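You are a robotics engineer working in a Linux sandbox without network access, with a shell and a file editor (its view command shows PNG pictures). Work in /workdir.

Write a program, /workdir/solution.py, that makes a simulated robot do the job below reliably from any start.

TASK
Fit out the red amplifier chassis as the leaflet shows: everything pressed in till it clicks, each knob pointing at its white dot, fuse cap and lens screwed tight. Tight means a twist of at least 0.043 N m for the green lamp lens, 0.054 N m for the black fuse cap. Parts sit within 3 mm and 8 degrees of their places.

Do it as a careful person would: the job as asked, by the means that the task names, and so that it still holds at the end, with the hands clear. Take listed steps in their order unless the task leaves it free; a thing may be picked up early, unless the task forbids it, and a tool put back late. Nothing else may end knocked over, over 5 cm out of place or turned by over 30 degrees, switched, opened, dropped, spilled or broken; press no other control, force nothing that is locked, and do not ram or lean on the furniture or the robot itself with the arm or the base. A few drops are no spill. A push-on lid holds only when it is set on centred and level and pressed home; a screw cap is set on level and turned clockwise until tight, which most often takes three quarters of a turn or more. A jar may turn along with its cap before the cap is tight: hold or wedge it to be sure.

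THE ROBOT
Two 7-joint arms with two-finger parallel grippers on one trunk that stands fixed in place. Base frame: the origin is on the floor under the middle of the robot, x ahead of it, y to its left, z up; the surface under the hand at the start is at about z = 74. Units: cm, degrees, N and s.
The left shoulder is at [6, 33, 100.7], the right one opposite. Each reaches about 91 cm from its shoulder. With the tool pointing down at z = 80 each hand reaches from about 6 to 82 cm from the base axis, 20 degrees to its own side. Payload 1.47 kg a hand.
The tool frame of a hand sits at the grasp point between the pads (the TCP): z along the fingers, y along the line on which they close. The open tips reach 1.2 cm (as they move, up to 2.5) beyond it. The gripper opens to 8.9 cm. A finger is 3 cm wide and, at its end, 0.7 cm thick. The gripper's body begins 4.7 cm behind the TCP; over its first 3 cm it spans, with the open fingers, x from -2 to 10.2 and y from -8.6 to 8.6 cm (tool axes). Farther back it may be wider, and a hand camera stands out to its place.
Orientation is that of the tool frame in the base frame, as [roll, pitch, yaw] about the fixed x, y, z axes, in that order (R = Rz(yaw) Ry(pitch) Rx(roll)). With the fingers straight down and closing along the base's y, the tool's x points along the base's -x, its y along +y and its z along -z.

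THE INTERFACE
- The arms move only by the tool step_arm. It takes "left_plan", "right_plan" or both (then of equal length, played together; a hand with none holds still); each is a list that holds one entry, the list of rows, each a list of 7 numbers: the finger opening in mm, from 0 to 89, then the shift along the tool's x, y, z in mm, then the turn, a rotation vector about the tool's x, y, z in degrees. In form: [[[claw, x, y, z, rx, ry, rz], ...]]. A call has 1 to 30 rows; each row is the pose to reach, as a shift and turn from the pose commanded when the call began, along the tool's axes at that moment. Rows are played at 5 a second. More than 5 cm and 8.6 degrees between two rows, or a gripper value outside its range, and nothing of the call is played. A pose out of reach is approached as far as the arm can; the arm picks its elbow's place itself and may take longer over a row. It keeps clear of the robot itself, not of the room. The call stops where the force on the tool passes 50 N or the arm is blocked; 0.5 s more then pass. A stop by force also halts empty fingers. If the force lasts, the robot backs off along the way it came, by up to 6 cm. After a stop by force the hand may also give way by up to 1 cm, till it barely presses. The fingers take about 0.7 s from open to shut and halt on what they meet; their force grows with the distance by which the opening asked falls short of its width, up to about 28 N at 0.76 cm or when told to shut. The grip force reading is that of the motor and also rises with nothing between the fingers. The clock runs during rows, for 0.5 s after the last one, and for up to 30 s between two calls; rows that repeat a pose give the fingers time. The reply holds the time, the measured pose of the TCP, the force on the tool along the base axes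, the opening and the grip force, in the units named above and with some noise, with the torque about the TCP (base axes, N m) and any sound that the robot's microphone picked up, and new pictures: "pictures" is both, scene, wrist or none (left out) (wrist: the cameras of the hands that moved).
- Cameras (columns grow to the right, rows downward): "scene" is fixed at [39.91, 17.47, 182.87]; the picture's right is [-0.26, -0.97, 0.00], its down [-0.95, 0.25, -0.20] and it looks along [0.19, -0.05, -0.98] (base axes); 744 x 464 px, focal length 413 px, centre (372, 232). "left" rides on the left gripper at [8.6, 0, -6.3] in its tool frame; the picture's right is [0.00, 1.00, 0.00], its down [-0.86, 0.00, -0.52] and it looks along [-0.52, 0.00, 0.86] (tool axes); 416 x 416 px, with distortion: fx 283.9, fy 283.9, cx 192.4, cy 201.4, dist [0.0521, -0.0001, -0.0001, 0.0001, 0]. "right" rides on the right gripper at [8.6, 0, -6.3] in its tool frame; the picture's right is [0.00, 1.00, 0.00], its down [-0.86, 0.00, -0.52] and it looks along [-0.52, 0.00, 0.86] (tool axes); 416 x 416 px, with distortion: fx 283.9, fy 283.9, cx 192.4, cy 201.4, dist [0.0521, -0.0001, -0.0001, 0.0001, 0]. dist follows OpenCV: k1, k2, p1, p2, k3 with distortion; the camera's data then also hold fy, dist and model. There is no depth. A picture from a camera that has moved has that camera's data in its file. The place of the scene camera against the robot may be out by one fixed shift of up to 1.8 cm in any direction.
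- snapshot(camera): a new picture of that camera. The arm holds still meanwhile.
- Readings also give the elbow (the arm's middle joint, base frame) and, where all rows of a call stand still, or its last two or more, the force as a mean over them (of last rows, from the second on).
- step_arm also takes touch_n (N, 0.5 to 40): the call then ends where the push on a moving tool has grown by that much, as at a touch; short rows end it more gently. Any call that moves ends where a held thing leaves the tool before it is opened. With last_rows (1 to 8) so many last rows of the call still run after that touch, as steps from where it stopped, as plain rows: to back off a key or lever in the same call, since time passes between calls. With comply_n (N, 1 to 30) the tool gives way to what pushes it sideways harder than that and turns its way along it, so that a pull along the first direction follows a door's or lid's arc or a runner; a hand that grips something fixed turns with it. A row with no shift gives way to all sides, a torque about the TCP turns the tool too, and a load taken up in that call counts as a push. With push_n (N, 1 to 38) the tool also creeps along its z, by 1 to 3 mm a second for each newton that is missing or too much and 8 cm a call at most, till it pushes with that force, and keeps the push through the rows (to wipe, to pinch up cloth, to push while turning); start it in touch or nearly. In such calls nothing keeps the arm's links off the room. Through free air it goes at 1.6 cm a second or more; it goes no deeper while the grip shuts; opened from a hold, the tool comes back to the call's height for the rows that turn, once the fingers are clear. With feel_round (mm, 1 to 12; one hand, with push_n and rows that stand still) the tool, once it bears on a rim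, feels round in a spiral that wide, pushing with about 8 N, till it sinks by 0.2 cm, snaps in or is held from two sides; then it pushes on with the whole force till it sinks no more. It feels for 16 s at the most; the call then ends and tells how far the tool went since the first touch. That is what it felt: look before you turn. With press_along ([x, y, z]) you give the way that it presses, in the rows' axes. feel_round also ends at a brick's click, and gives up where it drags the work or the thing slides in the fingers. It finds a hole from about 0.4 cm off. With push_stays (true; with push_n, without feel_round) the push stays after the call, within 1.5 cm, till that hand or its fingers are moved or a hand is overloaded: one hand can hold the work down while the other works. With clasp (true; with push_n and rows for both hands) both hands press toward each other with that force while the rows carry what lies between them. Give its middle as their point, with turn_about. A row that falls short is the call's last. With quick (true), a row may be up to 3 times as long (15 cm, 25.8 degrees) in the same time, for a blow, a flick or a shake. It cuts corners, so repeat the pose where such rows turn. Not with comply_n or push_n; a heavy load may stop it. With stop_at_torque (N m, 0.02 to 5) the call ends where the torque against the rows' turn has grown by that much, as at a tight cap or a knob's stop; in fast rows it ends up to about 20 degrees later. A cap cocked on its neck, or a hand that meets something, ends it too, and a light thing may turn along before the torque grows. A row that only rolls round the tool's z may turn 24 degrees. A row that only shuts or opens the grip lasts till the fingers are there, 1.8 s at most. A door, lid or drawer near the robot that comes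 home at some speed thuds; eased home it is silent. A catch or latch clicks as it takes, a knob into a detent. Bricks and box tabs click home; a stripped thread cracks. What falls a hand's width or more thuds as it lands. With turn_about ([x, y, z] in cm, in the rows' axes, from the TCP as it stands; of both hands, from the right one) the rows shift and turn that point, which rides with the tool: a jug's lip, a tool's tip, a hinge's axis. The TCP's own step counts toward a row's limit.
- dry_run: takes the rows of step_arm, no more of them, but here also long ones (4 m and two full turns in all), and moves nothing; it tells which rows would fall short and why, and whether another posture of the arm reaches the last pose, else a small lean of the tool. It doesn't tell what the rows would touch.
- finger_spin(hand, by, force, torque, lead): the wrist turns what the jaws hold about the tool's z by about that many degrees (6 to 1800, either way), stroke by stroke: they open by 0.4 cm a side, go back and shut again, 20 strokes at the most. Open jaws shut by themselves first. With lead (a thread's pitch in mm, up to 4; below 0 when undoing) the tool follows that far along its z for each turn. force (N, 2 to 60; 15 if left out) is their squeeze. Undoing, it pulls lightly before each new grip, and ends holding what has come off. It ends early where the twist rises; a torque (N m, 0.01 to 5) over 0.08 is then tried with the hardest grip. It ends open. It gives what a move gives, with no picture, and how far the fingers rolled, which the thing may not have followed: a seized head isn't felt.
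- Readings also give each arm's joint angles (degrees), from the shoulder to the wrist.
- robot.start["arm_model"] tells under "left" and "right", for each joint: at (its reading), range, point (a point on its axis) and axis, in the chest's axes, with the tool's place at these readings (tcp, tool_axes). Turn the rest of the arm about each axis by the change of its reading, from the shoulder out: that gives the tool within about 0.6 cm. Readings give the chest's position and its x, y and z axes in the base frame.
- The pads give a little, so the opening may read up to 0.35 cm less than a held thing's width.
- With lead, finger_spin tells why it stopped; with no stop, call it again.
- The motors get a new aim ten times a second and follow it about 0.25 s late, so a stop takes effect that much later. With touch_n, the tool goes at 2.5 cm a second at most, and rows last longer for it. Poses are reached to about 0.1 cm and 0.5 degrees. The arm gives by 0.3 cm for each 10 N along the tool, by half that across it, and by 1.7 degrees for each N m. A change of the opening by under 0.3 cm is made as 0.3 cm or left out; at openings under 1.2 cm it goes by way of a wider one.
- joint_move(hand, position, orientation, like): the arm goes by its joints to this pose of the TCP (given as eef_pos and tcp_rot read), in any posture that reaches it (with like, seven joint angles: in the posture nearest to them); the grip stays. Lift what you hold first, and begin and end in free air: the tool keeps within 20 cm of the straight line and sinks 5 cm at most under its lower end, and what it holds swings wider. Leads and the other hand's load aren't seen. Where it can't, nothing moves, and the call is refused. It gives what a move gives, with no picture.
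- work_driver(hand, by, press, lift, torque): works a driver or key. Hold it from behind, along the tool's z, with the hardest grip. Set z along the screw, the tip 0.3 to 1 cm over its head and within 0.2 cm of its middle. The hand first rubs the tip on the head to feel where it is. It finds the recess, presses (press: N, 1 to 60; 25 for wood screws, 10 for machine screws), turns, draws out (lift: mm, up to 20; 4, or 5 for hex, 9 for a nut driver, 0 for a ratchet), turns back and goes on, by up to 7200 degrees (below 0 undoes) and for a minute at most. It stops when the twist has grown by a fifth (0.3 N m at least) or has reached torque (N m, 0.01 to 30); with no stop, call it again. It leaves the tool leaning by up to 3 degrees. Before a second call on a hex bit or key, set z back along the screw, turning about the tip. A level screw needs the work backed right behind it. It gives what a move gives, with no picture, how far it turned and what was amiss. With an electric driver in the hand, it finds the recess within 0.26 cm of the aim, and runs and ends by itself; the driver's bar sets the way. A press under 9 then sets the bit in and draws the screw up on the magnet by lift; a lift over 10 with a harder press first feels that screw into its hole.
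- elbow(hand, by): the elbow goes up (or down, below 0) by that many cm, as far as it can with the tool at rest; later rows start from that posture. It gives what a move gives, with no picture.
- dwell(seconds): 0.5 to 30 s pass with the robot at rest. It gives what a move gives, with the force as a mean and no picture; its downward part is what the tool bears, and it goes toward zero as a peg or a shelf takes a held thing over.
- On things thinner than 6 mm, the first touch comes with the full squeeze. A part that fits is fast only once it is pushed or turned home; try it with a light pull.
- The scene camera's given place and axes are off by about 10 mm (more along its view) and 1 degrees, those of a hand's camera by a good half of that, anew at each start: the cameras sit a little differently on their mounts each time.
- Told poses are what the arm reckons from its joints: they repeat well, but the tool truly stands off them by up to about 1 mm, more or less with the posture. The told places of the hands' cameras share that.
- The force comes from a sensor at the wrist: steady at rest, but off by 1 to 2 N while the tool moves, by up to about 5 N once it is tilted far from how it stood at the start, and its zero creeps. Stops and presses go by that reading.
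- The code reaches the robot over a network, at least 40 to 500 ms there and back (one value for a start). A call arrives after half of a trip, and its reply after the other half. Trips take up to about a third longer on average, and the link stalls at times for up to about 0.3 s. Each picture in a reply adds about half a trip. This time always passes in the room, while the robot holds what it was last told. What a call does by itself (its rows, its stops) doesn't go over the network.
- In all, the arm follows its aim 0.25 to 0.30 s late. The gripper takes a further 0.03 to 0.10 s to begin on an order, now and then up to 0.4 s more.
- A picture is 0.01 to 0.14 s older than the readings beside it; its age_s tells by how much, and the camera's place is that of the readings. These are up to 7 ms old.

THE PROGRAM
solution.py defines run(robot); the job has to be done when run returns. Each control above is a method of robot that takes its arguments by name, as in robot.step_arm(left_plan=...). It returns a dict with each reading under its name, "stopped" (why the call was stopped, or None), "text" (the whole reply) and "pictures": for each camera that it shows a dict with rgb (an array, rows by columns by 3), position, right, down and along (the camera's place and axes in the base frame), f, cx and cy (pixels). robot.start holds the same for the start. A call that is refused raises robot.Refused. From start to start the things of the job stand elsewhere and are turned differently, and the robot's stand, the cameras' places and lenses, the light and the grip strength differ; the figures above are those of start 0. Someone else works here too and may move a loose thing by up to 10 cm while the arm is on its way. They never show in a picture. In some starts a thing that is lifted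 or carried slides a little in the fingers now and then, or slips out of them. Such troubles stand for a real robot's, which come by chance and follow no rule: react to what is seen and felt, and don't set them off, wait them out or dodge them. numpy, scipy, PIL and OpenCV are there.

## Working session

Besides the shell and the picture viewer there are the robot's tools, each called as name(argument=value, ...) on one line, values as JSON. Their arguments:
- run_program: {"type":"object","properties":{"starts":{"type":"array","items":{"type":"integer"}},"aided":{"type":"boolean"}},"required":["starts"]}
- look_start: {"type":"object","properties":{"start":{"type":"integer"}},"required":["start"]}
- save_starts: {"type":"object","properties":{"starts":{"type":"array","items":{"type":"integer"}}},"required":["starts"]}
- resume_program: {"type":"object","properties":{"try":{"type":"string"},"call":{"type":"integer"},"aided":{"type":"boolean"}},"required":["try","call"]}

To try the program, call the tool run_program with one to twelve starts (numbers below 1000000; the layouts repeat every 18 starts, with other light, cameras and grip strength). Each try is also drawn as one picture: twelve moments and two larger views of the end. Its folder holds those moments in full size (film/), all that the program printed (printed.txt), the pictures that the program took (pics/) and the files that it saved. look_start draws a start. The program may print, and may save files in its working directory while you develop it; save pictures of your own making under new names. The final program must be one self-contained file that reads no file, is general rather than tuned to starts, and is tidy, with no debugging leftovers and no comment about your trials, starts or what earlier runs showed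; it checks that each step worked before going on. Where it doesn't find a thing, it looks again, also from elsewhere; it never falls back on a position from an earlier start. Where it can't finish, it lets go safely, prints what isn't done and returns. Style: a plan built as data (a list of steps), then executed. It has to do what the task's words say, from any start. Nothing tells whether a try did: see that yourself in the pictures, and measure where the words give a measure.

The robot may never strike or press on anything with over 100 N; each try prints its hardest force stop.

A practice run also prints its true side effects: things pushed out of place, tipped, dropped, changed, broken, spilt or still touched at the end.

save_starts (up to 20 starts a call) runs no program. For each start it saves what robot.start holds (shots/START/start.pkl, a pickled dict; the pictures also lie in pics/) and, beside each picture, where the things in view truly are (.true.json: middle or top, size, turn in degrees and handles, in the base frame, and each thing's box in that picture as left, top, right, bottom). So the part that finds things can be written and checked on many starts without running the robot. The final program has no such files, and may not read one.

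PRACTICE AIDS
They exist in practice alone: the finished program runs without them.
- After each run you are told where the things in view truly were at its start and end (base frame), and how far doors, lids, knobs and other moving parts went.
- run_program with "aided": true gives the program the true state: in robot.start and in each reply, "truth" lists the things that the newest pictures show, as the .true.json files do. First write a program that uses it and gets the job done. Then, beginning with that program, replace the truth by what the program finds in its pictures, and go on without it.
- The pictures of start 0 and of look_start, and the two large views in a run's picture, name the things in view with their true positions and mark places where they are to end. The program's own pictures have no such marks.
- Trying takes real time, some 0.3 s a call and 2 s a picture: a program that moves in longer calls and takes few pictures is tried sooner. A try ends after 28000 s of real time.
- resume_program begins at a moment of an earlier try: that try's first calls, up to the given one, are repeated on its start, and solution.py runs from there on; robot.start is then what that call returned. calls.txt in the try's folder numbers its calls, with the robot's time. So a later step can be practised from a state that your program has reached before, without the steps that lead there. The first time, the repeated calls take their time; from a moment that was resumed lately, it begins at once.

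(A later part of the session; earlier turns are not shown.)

```bash
cd /workdir && cat src/a_head.py src/b_robot.py src/c_things.py
```

```text
"""Fits out the amplifier chassis as its leaflet shows. Lengths are in cm, angles in degrees."""
from contextlib import suppress
from dataclasses import dataclass
from itertools import islice

import cv2
import numpy as np
from scipy import ndimage
from scipy.optimize import least_squares
from scipy.spatial.transform import Rotation

HANDS = ("left", "right")
X, Y, Z = np.eye(3)


class Trouble(Exception):
    """A step did not go as planned."""


class NoWay(Trouble):
    """The arm cannot be brought into a posture."""


# ---------------------------------------------------------------- geometry

def unit(v):
    v = np.asarray(v, float)
    return v / np.linalg.norm(v, axis=-1, keepdims=True)


def turn(axis, degrees):
    return Rotation.from_rotvec(np.asarray(axis, float) * degrees, degrees=True).as_matrix()


def rotvec(R):
    return Rotation.from_matrix(R).as_rotvec(degrees=True)


def pose(p=(0, 0, 0), R=None):
    T = np.eye(4)
    T[:3, 3] = p
    if R is not None:
        T[:3, :3] = R
    return T


def inverse(T):
    return pose(-T[:3, :3].T @ T[:3, 3], T[:3, :3].T)


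def apply(T, points):
    return np.asarray(points, float) @ T[:3, :3].T + T[:3, 3]


def shifted(T, d):
    return pose(T[:3, 3] + d, T[:3, :3])


def between(A, B, t):
    """The pose at the fraction t of the straight way from A to B."""
    w = rotvec(A[:3, :3].T @ B[:3, :3])
    return pose(A[:3, 3] + t * (B[:3, 3] - A[:3, 3]), A[:3, :3] @ turn(w, t))


def apart(A, B):
    """Distance and angle between two poses."""
    return np.linalg.norm(A[:3, 3] - B[:3, 3]), np.linalg.norm(rotvec(A[:3, :3].T @ B[:3, :3]))


def along(p, axis):
    """A pose at p with its z along the axis and its y level."""
    z = unit(axis)
    y = Y if abs(z[2]) > 0.9 else unit(np.cross(Z, z))
    x = unit(np.cross(y, z))
    return pose(p, np.c_[x, np.cross(z, x), z])


def heading(v):
    return np.degrees(np.arctan2(v[1], v[0]))


def level(degrees):
    return np.array([np.cos(np.radians(degrees)), np.sin(np.radians(degrees)), 0.0])


def wrap(degrees):
    return (degrees + 180.0) % 360.0 - 180.0


def pointing(yaw, lean=0.0, roll=0.0):
    """Tool axes: fingers down, leant toward the heading yaw, camera ahead of them at roll 0."""
    return turn(Z, yaw) @ turn(Y, -lean) @ np.diag([1.0, -1.0, -1.0]) @ turn(Z, roll)


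# ---------------------------------------------------------------- the robot's body

# Spheres round the left arm with all joints at zero: link, offset from the shoulder, radius.
ARM_SPHERES = np.array([
    (1, 0, -7.5, 1, 6.3), (1, 0, -7.5, 10, 6.2), (1, 0, -1, 11, 5.8), (1, 0, 0, 17, 5.2),
    (2, 0.5, 0, 23, 5.3), (2, 5.3, -2.5, 29.3, 5.8), (3, 5.3, 6, 29.3, 5.8), (3, 1.4, 6, 33.7, 5.4),
    (3, -2.5, 6, 38, 5.7), (3, -2.5, 0, 38.5, 5.4), (3, -2.5, 0, 44, 4.8),
    (4, -2.5, 0.5, 49, 4.7), (4, -2.5, 4, 53, 3.4), (4, -2.5, 6.5, 56.5, 3.1), (4, -2.5, 6.8, 60, 3.5),
    (4, -2.5, 5.5, 63.5, 4.5), (5, -2.5, -1.5, 63.5, 5.0), (5, -6.5, 0, 64.8, 4.9),
    (5, -9.8, 0, 64.3, 5.0), (5, -10.1, 0, 68.5, 4.4)])
LINK_ROOM = ARM_SPHERES[:, 4] + np.where(np.arange(len(ARM_SPHERES)) < 15, 3.0, 1.0)     # radii with a safe margin
CAMERA_IN_TOOL = pose((8.6, 0, -6.3), np.c_[Y, unit((-0.8562, 0, -0.5166)), unit((-0.5166, 0, 0.8562))])
PAD_LENGTH = 3.8
BODY = 40               # the hand's spheres from this one on lie behind the pads


def tip_reach(gap):
    """How far the finger tips stand beyond the TCP at this opening."""
    return np.sqrt(5.5 ** 2 - (gap / 2 - 0.9) ** 2) - 3.0


def hand_spheres(gap):
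    """Spheres (x, y, z, radius) that fill the gripper and its camera, in tool axes."""
    tip, half = tip_reach(gap), gap / 2
    swing = np.arcsin((half - 0.9) / 5.5) + 0.3
    out = [(x * (1.55 - r), s * (half + r), tip - back, r) for s in (-1, 1) for x in (-1, -0.33, 0.33, 1)
           for back, r in ((0.35, 0.35), (0.95, 0.4), (1.7, 0.5), (2.5, 0.52), (3.3, 0.55))]
    for s in (-1, 1):
        out += [(x, s * (half + 1.1), tip - 4.5, 0.8) for x in (-0.8, 0.8)]
        out += [(x, s * (1.3 + share * (half - 0.7)), share * (tip + 3) - 8.4, 0.65) for x in (-1.4, 0, 1.4) for share in (0.5, 0.75)]
        out += [(0, s * (half + 2.5), tip - 6.0, 1.0),
                (0, s * (3.5 + 5.3 * np.sin(swing)), -9.06 + 5.3 * np.cos(swing), 0.9)]
    out += [(x, y, -5.6, 1.0) for x in (-1.1, 1.1) for y in np.linspace(-4, 4, 6)]
    for z, r in ((-7.3, 2.5), (-10, 3.0), (-12.7, 3.5)):
        out += [(0, y * (5.2 - r), z, r) for y in (-1, 0, 1)]
    out += [(0, 0, -16.5, 4.2), (0, 4.6, -16.3, 1.5), (0, -4.6, -16.3, 1.5),
            (9.3, 0, -7.4, 2.2), (7, 0, -9.2, 0.9), (5, 0, -10.6, 0.9)]
    out += [(-5.1, y, z, 1.6) for y in (-0.9, 0.9) for z in (-8.3, -10.3)]
    return np.array(out)


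class Arm:
    """Kinematics of one arm; every method takes a batch of postures."""

    def __init__(self, start, side):
        model = start["arm_model"][side]
        points, axes = np.array(model["point"], float), unit(model["axis"])
        tool = pose(model["tcp"], np.array(model["tool_axes"], float).T)
        for j, angle in enumerate(model["at"]):
            R = turn(axes[j], -angle)
            back = pose(points[j] - R @ points[j], R)
            points[j + 1:], axes[j + 1:] = apply(back, points[j + 1:]), axes[j + 1:] @ R.T
            tool = back @ tool
        chest = np.array(start["chest position"], float)
        self.points, self.axes = points + chest, np.round(axes)
        self.tool = pose(tool[:3, 3] + chest, np.round(tool[:3, :3]))
        self.shoulder = self.points[0]
        self.mirror = 1 if side == "left" else -1
        self.low, self.high = (np.array(model["range"], float) + [6, -6]).T
        self.low[[0, 2, 3, 5]], self.high[[0, 2, 3]] = (-125, -120, 24, -78), (125, 120, 155)
        self.link = ARM_SPHERES[:, 0].astype(int)
        self.centres = ARM_SPHERES[:, 1:4] * [1, self.mirror, 1] + self.shoulder
        self.cross = np.array([np.cross(np.eye(3), a) for a in self.axes])

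    def frames(self, q):
        q = np.radians(np.atleast_2d(q))[..., None, None]
        step = np.tile(np.eye(4), (len(q), 7, 1, 1))
        step[..., :3, :3] += np.sin(q) * self.cross + (1 - np.cos(q)) * (self.cross @ self.cross)
        step[..., :3, 3] = self.points - (step[..., :3, :3] @ self.points[..., None])[..., 0]
        for j in range(1, 7):
            step[:, j] = step[:, j - 1] @ step[:, j]
        return step

    def forward(self, q):
        return self.frames(q)[:, 6] @ self.tool

    def spheres(self, q):
        """Centres of the arm's spheres, and the tool's poses."""
        F = self.frames(q)
        L = F[:, self.link]
        return (L[..., :3, :3] @ self.centres[..., None])[..., 0] + L[..., :3, 3], F[:, 6] @ self.tool

    def jacobian(self, F):
        axes = (F[..., :3, :3] @ self.axes[..., None])[..., 0]
        points = (F[..., :3, :3] @ self.points[..., None])[..., 0] + F[..., :3, 3]
        tip = (F[:, 6] @ self.tool)[:, None, :3, 3]
        return np.concatenate([np.cross(axes, tip - points), 20 * axes], 2)

    def agility(self, q):
        """How far the postures are from a singular one."""
        return np.linalg.svd(self.jacobian(self.frames(q)), compute_uv=False)[:, -1]

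    def solve(self, q, target, rounds=40):
        """Postures near q that put the tool at the target(s), and whether each got there."""
        q = np.array(np.atleast_2d(q), float)
        target = np.broadcast_to(target, (len(q), 4, 4))
        miss = np.full(len(q), np.inf)
        live = np.arange(len(q))
        for _ in range(rounds):
            F = self.frames(q[live])
            T, goal = F[:, 6] @ self.tool, target[live]
            spin = Rotation.from_matrix(goal[:, :3, :3] @ T[:, :3, :3].transpose(0, 2, 1)).as_rotvec()
            error = np.c_[goal[:, :3, 3] - T[:, :3, 3], 20 * spin]
            miss[live] = np.linalg.norm(error, axis=1)
            going = miss[live] > 0.01
            if not going.any():
                break
            live, J, error = live[going], self.jacobian(F[going]), error[going]
            error *= np.minimum(1, 12 / miss[live])[:, None]
            change = J @ np.linalg.solve(J.transpose(0, 2, 1) @ J + 0.4 * np.eye(6), error[..., None])
            q[live] = np.clip(q[live] + np.degrees(change[..., 0]), self.low, self.high)
        return q, miss < 0.05

    def follow(self, q, poses):
        """The postures that rows through these poses lead to, and whether all were reached."""
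        q = np.atleast_2d(q)
        way, fine = [], np.ones(len(q), bool)
        for T in poses:
            nxt, reached = self.solve(q, T, 12)
            fine &= reached & (np.abs(nxt - q).max(1) < 25)
            q = nxt
            way.append(q)
        return np.stack(way, 1), fine

    def seeds(self, target):
        """Elbow-up postures to start from, with the wrist bent either way."""
        wrist = target[:3, 3] - 24.7 * target[:3, 2] - self.shoulder
        base = -self.mirror * heading(wrist)
        reach = np.clip(np.linalg.norm(wrist), 25, 64)
        lift, bend = np.interp(reach, [25, 45, 64], [-40, 5, 60]), np.interp(reach, [25, 45, 64], [140, 110, 40])
        return np.array([(base + a, lift, -1.3 * a, bend, j5, j6, j7)
                         for a in (-50, -25, 0, 25, 50) for j5, j6 in ((0, 50), (0, -40), (-110, 40), (110, 40))
                         for j7 in (-90, 90)])

    def within_reach(self, targets, spare=0.0):
        """A quick test that leaves out poses which no posture can reach."""
        z = targets[:, :3, 2]
        d = targets[:, :3, 3] - 24.67 * z - self.shoulder
        axial = (d * z).sum(1)
        radial = np.sqrt(np.maximum((d * d).sum(1) - axial ** 2, 0))
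        return np.hypot(radial - 7.6, axial) < 64.6 - spare


# ---------------------------------------------------------------- obstacles

class Solids:
    """Boxes (pose, half sizes) and cylinders (pose of the middle, radius, half length)."""

    def __init__(self, boxes=(), cylinders=()):
        self.boxes, self.cylinders = list(boxes), list(cylinders)

    def __add__(self, other):
        return Solids(self.boxes + other.boxes, self.cylinders + other.cylinders)

    def clearance(self, centres, radii):
        """The least gap between the solids and each of a batch of sphere sets."""
        least = np.full(len(centres), 4.0)
        centres = centres.astype(np.float32)
        middle = centres.mean(1)
        span = np.linalg.norm(centres - middle[:, None], axis=2).max(1) + radii.max()
        for T, *size in self.boxes + self.cylinders:
            near = np.flatnonzero(self.distance(middle, T, size) - span < least)
            if len(near):
                gaps = (self.distance(centres[near], T, size) - radii).min(1)
                least[near] = np.minimum(least[near], gaps)
        return least

    @staticmethod
    def distance(points, T, size):
        local = (points - T[:3, 3].astype(np.float32)) @ T[:3, :3].astype(np.float32)
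        x, y, z = np.abs(local[..., 0]), np.abs(local[..., 1]), np.abs(local[..., 2])
        if len(size) == 1:
            out = [x - float(size[0][0]), y - float(size[0][1]), z - float(size[0][2])]
        else:
            out = [np.hypot(x, y) - float(size[0]), z - float(size[1])]
        outside = np.sqrt(sum(np.maximum(o, 0) ** 2 for o in out))
        return outside + np.minimum(np.maximum.reduce(out), 0)


def box(low, high, frame=np.eye(4)):
    low, high = np.array(low, float), np.array(high, float)
    return frame @ pose((low + high) / 2), (high - low) / 2


def cylinder(frame, radius, bottom, top):
    return frame @ pose((0, 0, (bottom + top) / 2)), radius, (top - bottom) / 2


def carried(poses, spheres):
    """Centres of spheres given in tool axes, for a batch of tool poses."""
    return spheres[:, :3] @ poses[:, :3, :3].transpose(0, 2, 1) + poses[:, None, :3, 3]



def sphere_gaps(a, a_radii, b, b_radii):
    """The least gap between two batches of sphere sets."""
    return (np.linalg.norm(a[:, :, None] - b[:, None], axis=3) - a_radii[:, None] - b_radii).min((1, 2))


# ---------------------------------------------------------------- the things of the job

@dataclass(frozen=True, eq=False)
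class Kind:
    """A kind of part. Its frame lies at the middle of its foot, with z up its axis."""
    name: str
    count: int
    outline: tuple          # (height, radius) from the foot to the top
    width: float            # where the pads take it
    lows: tuple             # heights for the pads' lowest corner when it stands
    middles: tuple = ()     # heights for the middle of the pads when it lies
    rests: tuple = ()       # how it may lie: height of the foot's middle, slope of the axis, roll about that
    holes: tuple = ()       # its holes in the rack, along the bench's y
    pins: float = 0.0       # how far its foot goes into such a hole

    @property
    def length(self):
        return self.outline[-1][0]

    @property
    def girth(self):
        """The width that open fingers have to pass."""
        return max(self.width, 2 * max(r for z, r in self.outline if z > min(self.lows)))

    @property
    def spheres(self):
        """Spheres (x, y, z, radius) that fill it."""
        heights, radii = np.array(self.outline).T
        z = np.linspace(0.4, self.length - 0.4, int(self.length) + 1)
        r = np.minimum(np.interp(z, heights, radii), np.minimum(z, self.length - z))
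        body = np.c_[0 * z, 0 * z, z, r]
        return np.r_[body, [(0, 1.4, 1.5, 0.45), (0, -0.7, 1.4, 0.6)]] if self is KNOB else body


CAPACITOR = Kind("filter capacitor", 1, ((0, 0.95), (1.1, 0.95), (1.1, 1.55), (1.8, 1.55), (1.8, 1.75), (7.3, 1.75)),
                 3.5, (3.4, 4.4), (4.2, 5.2), ((1.75, 0, 0),), (5.25,), 1.1)
RECTIFIER = Kind("rectifier valve", 1, ((0, 0.95), (1.1, 0.95), (1.1, 1.65), (3.3, 1.65), (3.3, 1.5), (6.3, 1.95),
                                        (9.2, 1.45), (10.0, 1.0), (10.4, 0)),
                 3.9, (4.6,), (6.3,), ((1.57, 2.8, 0),), (11.8,), 1.1)
OUTPUT = Kind("output valve", 2, ((0, 0.95), (1.1, 0.95), (1.1, 1.6), (3.2, 1.6), (3.2, 1.47), (7.6, 1.47),
                                  (8.3, 1.0), (8.6, 0)),
              2.95, (3.8, 4.8), (5.2, 6.0), ((1.64, -1.6, 0),), (18.4, 25.0), 1.1)
PREAMP = Kind("preamp valve", 3, ((0, 0.6), (0.75, 0.6), (0.75, 1.03), (4.7, 1.03), (5.7, 0)),
              2.0, (1.9, 2.8), (3.0, 3.7), ((1.0, 0, 0),), (31.1, 36.3, 41.5), 0.75)
CAN = Kind("shielding can", 3, ((0, 1.35), (6.2, 1.35)), 2.7, (2.4, 3.6), (3.4, 4.4), ((1.35, 0, 0),))
FUSE = Kind("fuse", 1, ((0, 0.32), (3.2, 0.32)), 0.63, (2.0,), (2.4,), ((0.32, 0, 0),), (0.0,), 1.6)
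LENS = Kind("lamp lens", 1, ((0, 1.02), (0.7, 1.02), (0.7, 0.8), (1.2, 0.8), (1.7, 0.4)),
            2.0, (0.17,), (), ((1.02, 0, 0),))
CAP = Kind("fuse cap", 1, ((0, 1.03), (2.0, 1.03), (2.4, 0.9)), 2.0, (0.7, 1.25), (), ((1.03, 0, 0),))
KNOB = Kind("knob", 5, ((0, 0.95), (0.9, 0.7), (2.0, 0.6)), 1.2, (1.2,), (),
            ((1.22, -20, 0), (1.22, -20, 180), (0.86, 17, 90), (0.82, 25, 65), (0.82, 25, 115)))
KINDS = (CAPACITOR, RECTIFIER, OUTPUT, PREAMP, CAN, FUSE, LENS, CAP, KNOB)
UPRIGHT = (0, 90, 0)
HEADLONG = {KNOB: [(KNOB.length, -90, 0)], LENS: [(1.45, -45, 0)]}      # further rests, which only a fall leads to


def resting(kind, rest, place=(0, 0, 0), yaw=0.0):
    """The frame of a part in this rest on a level top, with its middle over place and its top toward yaw."""
    height, slope, roll = rest
    R = turn(Z, yaw) @ turn(Y, 90 - slope) @ turn(Z, roll)
    return pose(place - R[:, 2] * (1, 1, 0) * kind.length / 2 + height * Z, R)


@dataclass(eq=False)
class Part:
    kind: Kind
    frame: np.ndarray
    fitted: bool = False    # in its seat, whether fast or not
    turned: float = 0.0     # how far it has been screwed on

    @property
    def stands(self):
        return self.frame[2, 2] > 0.8

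    @property
    def middle(self):
        return apply(self.frame, (0, 0, self.kind.length / 2))

    @property
    def rest(self):
        """The way of lying that is nearest to its pose."""
        return max(self.kind.rests, key=lambda rest: resting(self.kind, rest)[2, :3] @ self.frame[2, :3])

    def solids(self):
        if self.kind is KNOB:
            return Solids([box((-0.6, -1.27, 0.8), (0.6, 1.8, 2), self.frame)], [cylinder(self.frame, 0.95, 0, 0.8)])
        outline = self.kind.outline
        return Solids((), [cylinder(self.frame, max(r, s), a, b)
                           for (a, r), (b, s) in zip(outline, outline[1:]) if b > a])


@dataclass(frozen=True)
class Step:
    """One step of the leaflet; seat is where the part's foot ends, in the chassis's frame."""
    name: str
    kind: Kind
    seat: tuple
    travel: float           # from the first touch to the seat
    way: str = "press"      # press in till it clicks, cover a valve till it clicks, drop in, or screw
    torque: float = 0.0     # N m at which a screwed part is tight


RACK_TOP = 1.6
DECK = 5.8
VALVE_ROW, CONTROL_ROW = 0.6, -6.3
PREAMPS = (-18.0, -11.8, -5.6)
SHAFTS = (-18.5, -12.9, -7.3, -1.7, 3.9)
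OCTALS = ((-16.5, 6.9), (17.5, VALVE_ROW), (9.5, VALVE_ROW), (2.0, VALVE_ROW))
LAMP, FUSE_HOLDER = (11.0, CONTROL_ROW), (17.5, CONTROL_ROW)
CHASSIS = ((-22, -10, 0), (22, 10, DECK))
# Where the chassis can be gripped, at its transformers: place, heading of the line between the pads, width.
HANDLES = (((-2.3, 7.3), 90, 4.7), ((13.7, 7.3), 90, 4.7), ((-2.3, 7.3), 0, 7.0))

PLAN = [
    Step("filter capacitor", CAPACITOR, (*OCTALS[0], 6.0), 1.1),
    Step("rectifier valve", RECTIFIER, (*OCTALS[1], 6.0), 1.1),
    *[Step(f"output valve {n}", OUTPUT, (*at, 6.0), 1.1) for n, at in enumerate(OCTALS[2:], 1)],
    *[Step(f"preamp valve {n}", PREAMP, (x, VALVE_ROW, 5.95), 0.75) for n, x in enumerate(PREAMPS, 1)],
    *[Step(f"shielding can {n}", CAN, (x, VALVE_ROW, 5.95), 5.7, "cover") for n, x in enumerate(PREAMPS, 1)],
    Step("fuse", FUSE, (*FUSE_HOLDER, 5.85), 1.9, "drop"),
    Step("lamp lens", LENS, (*LAMP, 6.05), 1.25, "screw", 0.043),
    Step("fuse cap", CAP, (*FUSE_HOLDER, 7.05), 2.1, "screw", 0.054),
    *[Step(f"knob {n}", KNOB, (x, CONTROL_ROW, 6.1), 1.05) for n, x in enumerate(SHAFTS, 1)],
]

# The bench top and the rack, in the bench's frame: on the top, under the fuse's hole of the rack.
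BENCH = ((-11.5, -13.5, -4), (76, 56.5, 0))
RACK = ((-2.07, -1.68, 0), (2.07, 44.03, RACK_TOP))


class World:
    """What is known of the workplace."""

    def __init__(self, bench, chassis):
        self.bench, self.chassis, self.parts = bench, chassis, []
        self.placed = {}                # the part in each step's seat
        self.reserved = Solids()        # where the chassis is about to go
        self.left = {}                  # for each part, the frames that it has been taken from
        self.failed = []                # poses of the tool in which a part did not go home

    def room(self):
        boxes = [BENCH, RACK, ((-90, 57, -74), (90, 90, 150)), ((-13, -90, -74), (90, -14.5, 70)),
                 ((36, -14, 0), (76, 57, 30))]
        return Solids([box(*b, self.bench) for b in boxes] + [box((-20, -48, 60), (17, 48, 74))])

    def bare_chassis(self):
        boxes = [CHASSIS, ((9, 6, DECK), (18.4, 8.6, 11)), ((9.8, 4.9, DECK), (17.6, 9.7, 10.3)),
                 ((-5.8, 6, DECK), (1.2, 8.6, 9.8)), ((-5.2, 4.9, DECK), (0.6, 9.7, 9.3))]
        posts = [(at, 1.75, 7.1) for at in OCTALS] + [((x, VALVE_ROW), 1.1, 6.7) for x in PREAMPS]
        posts += [((x, CONTROL_ROW), 0.3, 7.15) for x in SHAFTS]
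        posts += [(LAMP, 0.7, 6.55), (LAMP, 0.35, 7.3), (FUSE_HOLDER, 1.1, 7.1), (FUSE_HOLDER, 0.66, 7.75)]
        return Solids([box(*b, self.chassis) for b in boxes],
                      [cylinder(self.chassis @ pose((*at, 0)), r, DECK, top) for at, r, top in posts])

    def solids(self, without=()):
        return sum((p.solids() for p in self.parts if p not in without), self.room() + self.bare_chassis())

    def seat(self, step):
        return self.chassis @ pose(step.seat)

    def move_chassis(self, frame):
        for part in self.parts:
            if part.fitted:
                part.frame = frame @ inverse(self.chassis) @ part.frame
        self.chassis = frame

    def on_deck(self, part):
        return part.frame[2, 3] > self.chassis[2, 3] + DECK - 0.5

    def holes(self, kind):
        return [self.bench @ pose((0, y, RACK_TOP - kind.pins)) for y in kind.holes]

    def loose(self, kind=None):
        return [p for p in self.parts if not p.fitted and kind in (None, p.kind)]
```

```bash
cd /workdir && cat src/d_hand.py src/x_log.py
```

```text
# ---------------------------------------------------------------- moving a hand

class Hand:
    """One arm with its gripper: straight moves by rows, and swings by joints round the obstacles."""

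    def __init__(self, robot, side, readings):
        self.robot, self.side, self.readings = robot, side, readings
        self.arm = Arm(robot.start, side)
        self.opening = min(self.gap, 8.9)
        self.load = np.zeros((0, 4))
        self.other, self.clicked = None, False
        self.rest = self.joints             # where it waits while the other hand works
        self.shunned = []                   # postures that the robot would not take
        self.random = np.random.default_rng(0)

    def read(self, name):
        return np.array(self.readings[f"{self.side}_{name}"], float)

    @property
    def pose(self):
        return pose(self.read("eef_pos"), Rotation.from_euler("xyz", self.read("tcp_rot"), degrees=True).as_matrix())

    @property
    def joints(self):
        return self.read("joint angles")

    @property
    def gap(self):
        return float(self.read("finger_gap"))

    @property
    def laden(self):
        return self.gap > self.opening + 0.25 and self.read("grasp_force") > 8

    def call(self, control, **arguments):
        self.readings.update(getattr(self.robot, control)(**arguments))
        heard = self.readings["text"].partition("heard:")[2].partition("\n")[0]
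        self.clicked |= "snap" in heard or "click" in heard
        if heard: log('    heard', heard[:80])  #L
        return not self.readings["stopped"]

    def play(self, shifts, turns, **options):
        """One call of rows, given in cm and degrees along the tool's axes; False where it was stopped."""
        rows = np.c_[np.full(len(shifts), 10.0 * self.opening), 10 * np.array(shifts), turns]
        return self.call("step_arm", **{f"{self.side}_plan": [rows.tolist()]}, **options)

    def move(self, target, step=2.0, **options):
        """Goes straight to the target; False where it was stopped on the way."""
        for _ in range(6):
            change = inverse(self.pose) @ target
            shift, spin = change[:3, 3], rotvec(change[:3, :3])
            rows = int(max(np.linalg.norm(shift) / step, np.linalg.norm(spin) / 6)) + 1
            share = np.arange(1, min(rows, 30) + 1)[:, None] / rows
            if not self.play(share * shift, share * spin, **options):
                return False
            if rows <= 30:
                break
        return True

    def shift(self, by, step=2.0, **options):
        return self.move(shifted(self.pose, by), step, **options)

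    def approach(self, target, step, touch):
        """Goes straight down to the target until it touches something; tells how high over that it ends."""
        short = np.inf
        for _ in range(4):
            before = short
            self.move(target, step, touch_n=touch)
            short = apart(self.pose, target)[0]
            if short < 0.12 or before - short < 0.15:
                break
        return (self.pose - target)[2, 3]

    def grip(self, opening):
        """Drives the fingers toward this opening and tells where they halt."""
        self.opening = float(np.clip(opening, 0, 8.9))
        self.play(np.zeros((4, 3)), np.zeros((4, 3)))
        return self.gap

    def wrench(self, readings=3):
        """Force and torque on the tool at rest, along its own axes."""
        taken = []
        for _ in range(readings):
            self.call("dwell", seconds=0.5)
            taken.append([self.read("wrist_force"), self.read("ft_torque")])
        return np.mean(taken, 0) @ self.pose[:3, :3]

    def force(self, zero):
        """The force on the tool, in the base frame, over that of the wrench zero."""
        return self.read("wrist_force") - self.pose[:3, :3] @ zero[0]

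    def bear_down(self, zero, centre):
        """Presses a little harder, straight down over this point."""
        aside = 0.02 * self.force(zero) + 0.5 * (centre - self.pose[:3, 3])
        self.shift((*aside[:2], -0.25), 0.15)

    def ease(self, zero):
        """Gives way until the tool no longer presses on anything."""
        for _ in range(12):
            if np.linalg.norm(self.force(zero)) < 4:
                break
            self.shift(0.025 * self.force(zero), 0.3)

    def haul(self, step, zero):
        """Makes this small move in the base frame with a gripped load, bearing it a little and letting it turn."""
        torque = self.read("ft_torque") - self.pose[:3, :3] @ zero[1]
        target = nudged(step @ self.pose, (0, 0, 0.8 * torque[2]))[0]
        self.move(shifted(target, 0.012 * (self.force(zero)[2] + 7) * Z), 0.15)

    def turn_down(self, axis, degrees, **options):
        """Turns clockwise about the upright through this point; False where it was stopped."""
        start, rows = self.pose, int(np.ceil(abs(degrees) / 2))
        pivot = apply(inverse(start), (*axis[:2], start[2, 3]))
        turns = np.outer(np.arange(1, rows + 1) * -degrees / rows, start[2, :3])
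        return self.play(np.zeros((rows, 3)), turns, turn_about=pivot.tolist(), **options)

    def feel_in(self, force, radius):
        """Presses straight down, feeling round for the hole."""
        self.play(np.zeros((3, 3)), np.zeros((3, 3)), push_n=force, feel_round=10 * radius,
                  press_along=(-self.pose[2, :3]).tolist())

    def clearance(self, q, solids, gap=None, load=None):
        """The least gap between the arm, the hand or its load and anything else, for a batch of postures."""
        links, tools = self.arm.spheres(q)
        hand = hand_spheres(self.gap if gap is None else gap)
        spheres = np.r_[hand, self.load if load is None else load]
        radii = ARM_SPHERES[:, 4]
        room = np.minimum(solids.clearance(links, LINK_ROOM), solids.clearance(carried(tools, spheres), spheres[:, 3]))
        front = np.concatenate([links[:, -4:], carried(tools, hand[-24:])], 1)
        front_radii = np.r_[radii[-4:], hand[-24:, 3]]
        column = np.broadcast_to(self.arm.shoulder - np.outer((0, 9, 18), Z), (len(links), 3, 3))
        own = sphere_gaps(front, front_radii, np.concatenate([links[:, :7], column], 1), np.r_[radii[:7], 8, 7, 7])
        far_links, far_tool = self.other.arm.spheres(self.other.rest)
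        far = np.concatenate([far_links, carried(far_tool, hand[-24:])], 1)
        other = sphere_gaps(np.concatenate([links, front], 1), np.r_[radii, front_radii], far, np.r_[radii, hand[-24:, 3]])
        shunned = [np.abs(np.atleast_2d(q) - posture).max(1) / 4 - 3 for posture in self.shunned]
        return np.minimum.reduce([room, own - 1.5, other - 5, *shunned])

    def posture(self, poses, solids, gap=None):
        """The best posture at the first pose from which rows lead through the others, or None."""
        arm, now = self.arm, self.joints
        q, reached = arm.solve(np.r_[arm.seeds(poses[0]), [now]], poses[0], 50)
        q = q[reached]
        if not len(q):
            return None
        way, fine = arm.follow(q, poses)
        flat = way.reshape(-1, 7)
        agility = arm.agility(flat).reshape(len(q), -1).min(1)
        clear = self.clearance(flat, Solids(), gap, np.zeros((0, 4)))
        clear = np.minimum(clear, solids.clearance(arm.spheres(flat)[0], LINK_ROOM) - 0.5)
        clear = clear.reshape(len(q), -1).min(1)
        fine &= (agility > (2.5 if len(poses) > 1 else 1.0)) & (clear > 0)
        cost = (4 * np.maximum(0, 1 - agility / 5) - 0.5 * np.minimum(clear, 2) + np.abs(q - now).sum(1) / 200
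                + np.abs(q[:, [2, 4, 6]]).max(1) / 100 + np.abs(q[:, 2]) / 100)
        return q[np.argmin(np.where(fine, cost, np.inf))] if fine.any() else None

    def route(self, goal, groups):
        """Postures between which the joints may run evenly to the goal, or None: two trees grown toward each other."""
        start = self.joints
        ends = [self.clearance(np.array([start, goal]), group) for group in groups]
        patience = 10       # within so many degrees from a tight end, the way has to gain a cm of room

        def free(a, b):
            q = np.linspace(a, b, int(np.abs(a - b).max() / 1.5) + 2)
            slack = np.abs(q[:, None] - [start, goal]).max(2) / patience - 0.15
            return all((self.clearance(q, group) >= np.minimum((end + slack).min(1), 1.8)).all() for group, end in zip(groups, ends))

        if free(start, goal):
            return [goal]
        trees = [[(start, None)], [(goal, None)]]
        low = np.maximum(np.minimum(start, goal) - 40, self.arm.low)
        high = np.minimum(np.maximum(start, goal) + 40, self.arm.high)
        for n in range(1500):
            aim, patience = self.random.uniform(low, high), max(10, n / 10)
            near = min(trees[n % 2], key=lambda node: np.linalg.norm(node[0] - aim))
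            if n % 4 > 1:       # little shifts of the tool find the way out of a tight place
                aim = self.arm.solve(near[0], pose(self.random.normal((0, 0, 2), 2)) @ self.arm.forward(near[0]), 6)[0][0]
            new = near[0] + (aim - near[0]) * min(1, self.random.uniform(5, 25) / (np.abs(aim - near[0]).max() + 0.1))
            if not free(near[0], new):
                continue
            trees[n % 2].append((new, near))
            meet = min(trees[1 - n % 2], key=lambda node: np.linalg.norm(node[0] - new))
            if free(new, meet[0]):
                halves = []
                for node in ((new, near), meet)[::1 - 2 * (n % 2)]:
                    halves.append([])
                    while node:
                        halves[-1].append(node[0])
                        node = node[1]
                way, out = halves[0][::-1] + halves[1], []
                while len(way) > 1:
                    way = way[next(k for k in range(len(way) - 1, 0, -1) if k == 1 or free(way[0], way[k])):]
                    out.append(way[0])
                return out
        return None

    def climb(self, groups):
        """Goes straight up out of a tight place, as far as that helps."""
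        q, rooms = self.joints, []
        for height in range(15):
            way, fine = self.arm.follow(q, [shifted(self.arm.forward(self.joints)[0], height * Z)])
            q, room = way[0, 0], np.array([self.clearance(way[0], group)[0] for group in groups])
            if height and (not fine[0] or self.arm.agility(q)[0] < 2 or room[0] < min(rooms[0][0] - 0.2, 1)):
                break
            rooms.append(room)
        least = np.min(rooms, 1)
        height = np.argmax(least >= min(1.5, least.max() - 0.2))
        if height:
            self.shift(height * Z, 1.5)

    def swing(self, goal, *groups):
        """Goes to a posture, round the first group of solids and as far as may be round the others."""
        if np.abs(goal - self.joints).max() > 3:
            self.climb(groups)
        for _ in range(4):
            way = self.route(goal, groups)
            if way and all(map(self.run_joints, way)):
                return
            if not way or np.array_equal(self.shunned[-1], goal):
                break
        log('    no way', self.joints, goal.round(0), way is None)  #L
        self.shunned.append(goal)
        raise NoWay("the arm finds no way")

    def run_joints(self, goal, splits=0):
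        """One leg of a route, in pieces that keep the tool near a straight line; False where the arm does not follow."""
        start = self.joints
        tools = self.arm.forward(np.linspace(start, goal, 9))
        track = tools[:, :3, 3]
        bow = np.linalg.norm(track - np.linspace(track[0], track[-1], 9), axis=1).max()
        sag = min(track[0, 2], track[-1, 2]) - track[:, 2].min()
        if splits < 5 and (bow > 8 or sag > 2 or np.abs(goal - start).max() > 100):
            return self.run_joints((start + goal) / 2, splits + 1) and self.run_joints(goal, splits + 1)
        try:
            if not self.call("joint_move", hand=self.side, position=track[-1].tolist(), like=goal.tolist(),
                             orientation=Rotation.from_matrix(tools[-1, :3, :3]).as_euler("xyz", True).tolist()):
                raise Trouble("the arm was stopped on its way")
            if np.ptp(self.arm.spheres([self.joints, goal])[0], axis=0).max() < 2.5:
                return True
            log('    strayed', goal.round(0), self.joints)  #L
        except self.robot.Refused:
            log('    refused', start, goal.round(0), splits)  #L
            if splits < 2:
                return self.run_joints((start + goal) / 2, 2) and self.run_joints(goal, 2)
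        self.shunned.append(goal)
        return False

    def go(self, poses, *groups):
        """Swings to the first of these poses that it can take; False if there is none."""
        solids = sum(groups, Solids())
        spheres = np.r_[hand_spheres(self.gap), self.load]
        poses = np.array(poses)
        fine = self.arm.within_reach(poses) & (solids.clearance(carried(poses, spheres), spheres[:, 3]) > 1.5)
        postures = (self.posture([T], solids) for T in poses[fine])
        for q in islice((q for q in postures if q is not None), 5):
            with suppress(NoWay):
                self.swing(q, *groups)
                return True
        return False

import pickle, builtins, time, json
_LOG=open('log.txt','w'); PICS=[]; TRUTH=[[]]; T0=time.time()
def log(*a): builtins.print(*a,file=_LOG,flush=True)
np.set_printoptions(precision=2,suppress=True,linewidth=170)
def note(h,tag):
    st=h.readings; s=h.side
    log(' ',tag,'t',st['clock'],st[s+'_eef_pos'],'F',st[s+'_wrist_force'],'T',st[s+'_ft_torque'],'gap',st[s+'_finger_gap'],st[s+'_grasp_force'],(st['stopped'] or '').partition('): ')[2][:50])
NAMES={'capacitor':CAPACITOR,'rectifier':RECTIFIER,'output':OUTPUT,'preamp':PREAMP,'shielding':CAN,'cartridge':FUSE,'lens':LENS,'fuse cap':CAP,'knob':KNOB}
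def kindof(x): return next((v for n,v in NAMES.items() if n in x['name']),None)
def keep(eyes):
    h=eyes.hand; r=h.readings; t=r.get('truth') or []
    TRUTH[0]=t+[o for o in TRUTH[0] if not any(o['name']==x['name'] and (np.linalg.norm(np.subtract(o['centre'],x['centre']))<1 or 'chassis' in x['name']) for x in t)]
    p=dict(r['pictures'][h.side]); w=eyes.world; log(f'      #{len(PICS)}') if 0 else 0
    PICS.append(dict(pic={k:v for k,v in p.items() if k!='rgb'},truth=t,pose=h.pose,gap=h.gap,mount=eyes.mount,t=r['clock'],load=h.load,
                     world=w and (w.bench,w.chassis,[(KINDS.index(q.kind),q.frame,q.fitted) for q in w.parts]),png=cv2.imencode('.png',np.asarray(p['rgb']))[1]))
def near(kind,c):
    return min([x for x in TRUTH[0] if kindof(x) is kind],key=lambda x:np.linalg.norm(c-x['centre']),default=None)
def off(p):
    c=p.middle+(0.28*p.frame[:3,1] if p.kind is KNOB else 0); x=near(p.kind,c)
    return f"#{len(PICS)-1} err {c-x['centre'] if x else ''}"
def choff(w):
    x=next((x for x in TRUTH[0] if 'chassis' in x['name']),None)
    return f"err {w.chassis[:2,3]-x['centre'][:2]} {wrap(heading(w.chassis[:3,0])-x['yaw']):.1f}" if x else ''
def held(job):
    p=Part(job.part.kind,job.held_frame); x=near(p.kind,p.middle); return off(p)+(f" tilt {x['tilt']}" if x else '')
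def result(job,p):
    x=near(p.kind,p.middle); return off(p)+(f" tilt {x['tilt']} yaw {wrap(x['yaw']-heading(job.world.chassis[:3,0])):.0f}" if x else '')+f" real {time.time()-T0:.0f}s"
def dump(): pickle.dump(PICS,open('log.pkl','wb'))
def gtag(m):
    g=m.grasp; t=np.degrees(np.arcsin(m.pick.frame[2,1]))
    return ('E' if g.width!=m.part.kind.width else f"{np.degrees(np.arccos(min(1,-g.tool[2,2]))):.0f}"+('' if g.firm else 'w'))+(f't{t:.0f}' if abs(t)>3 else '')
```

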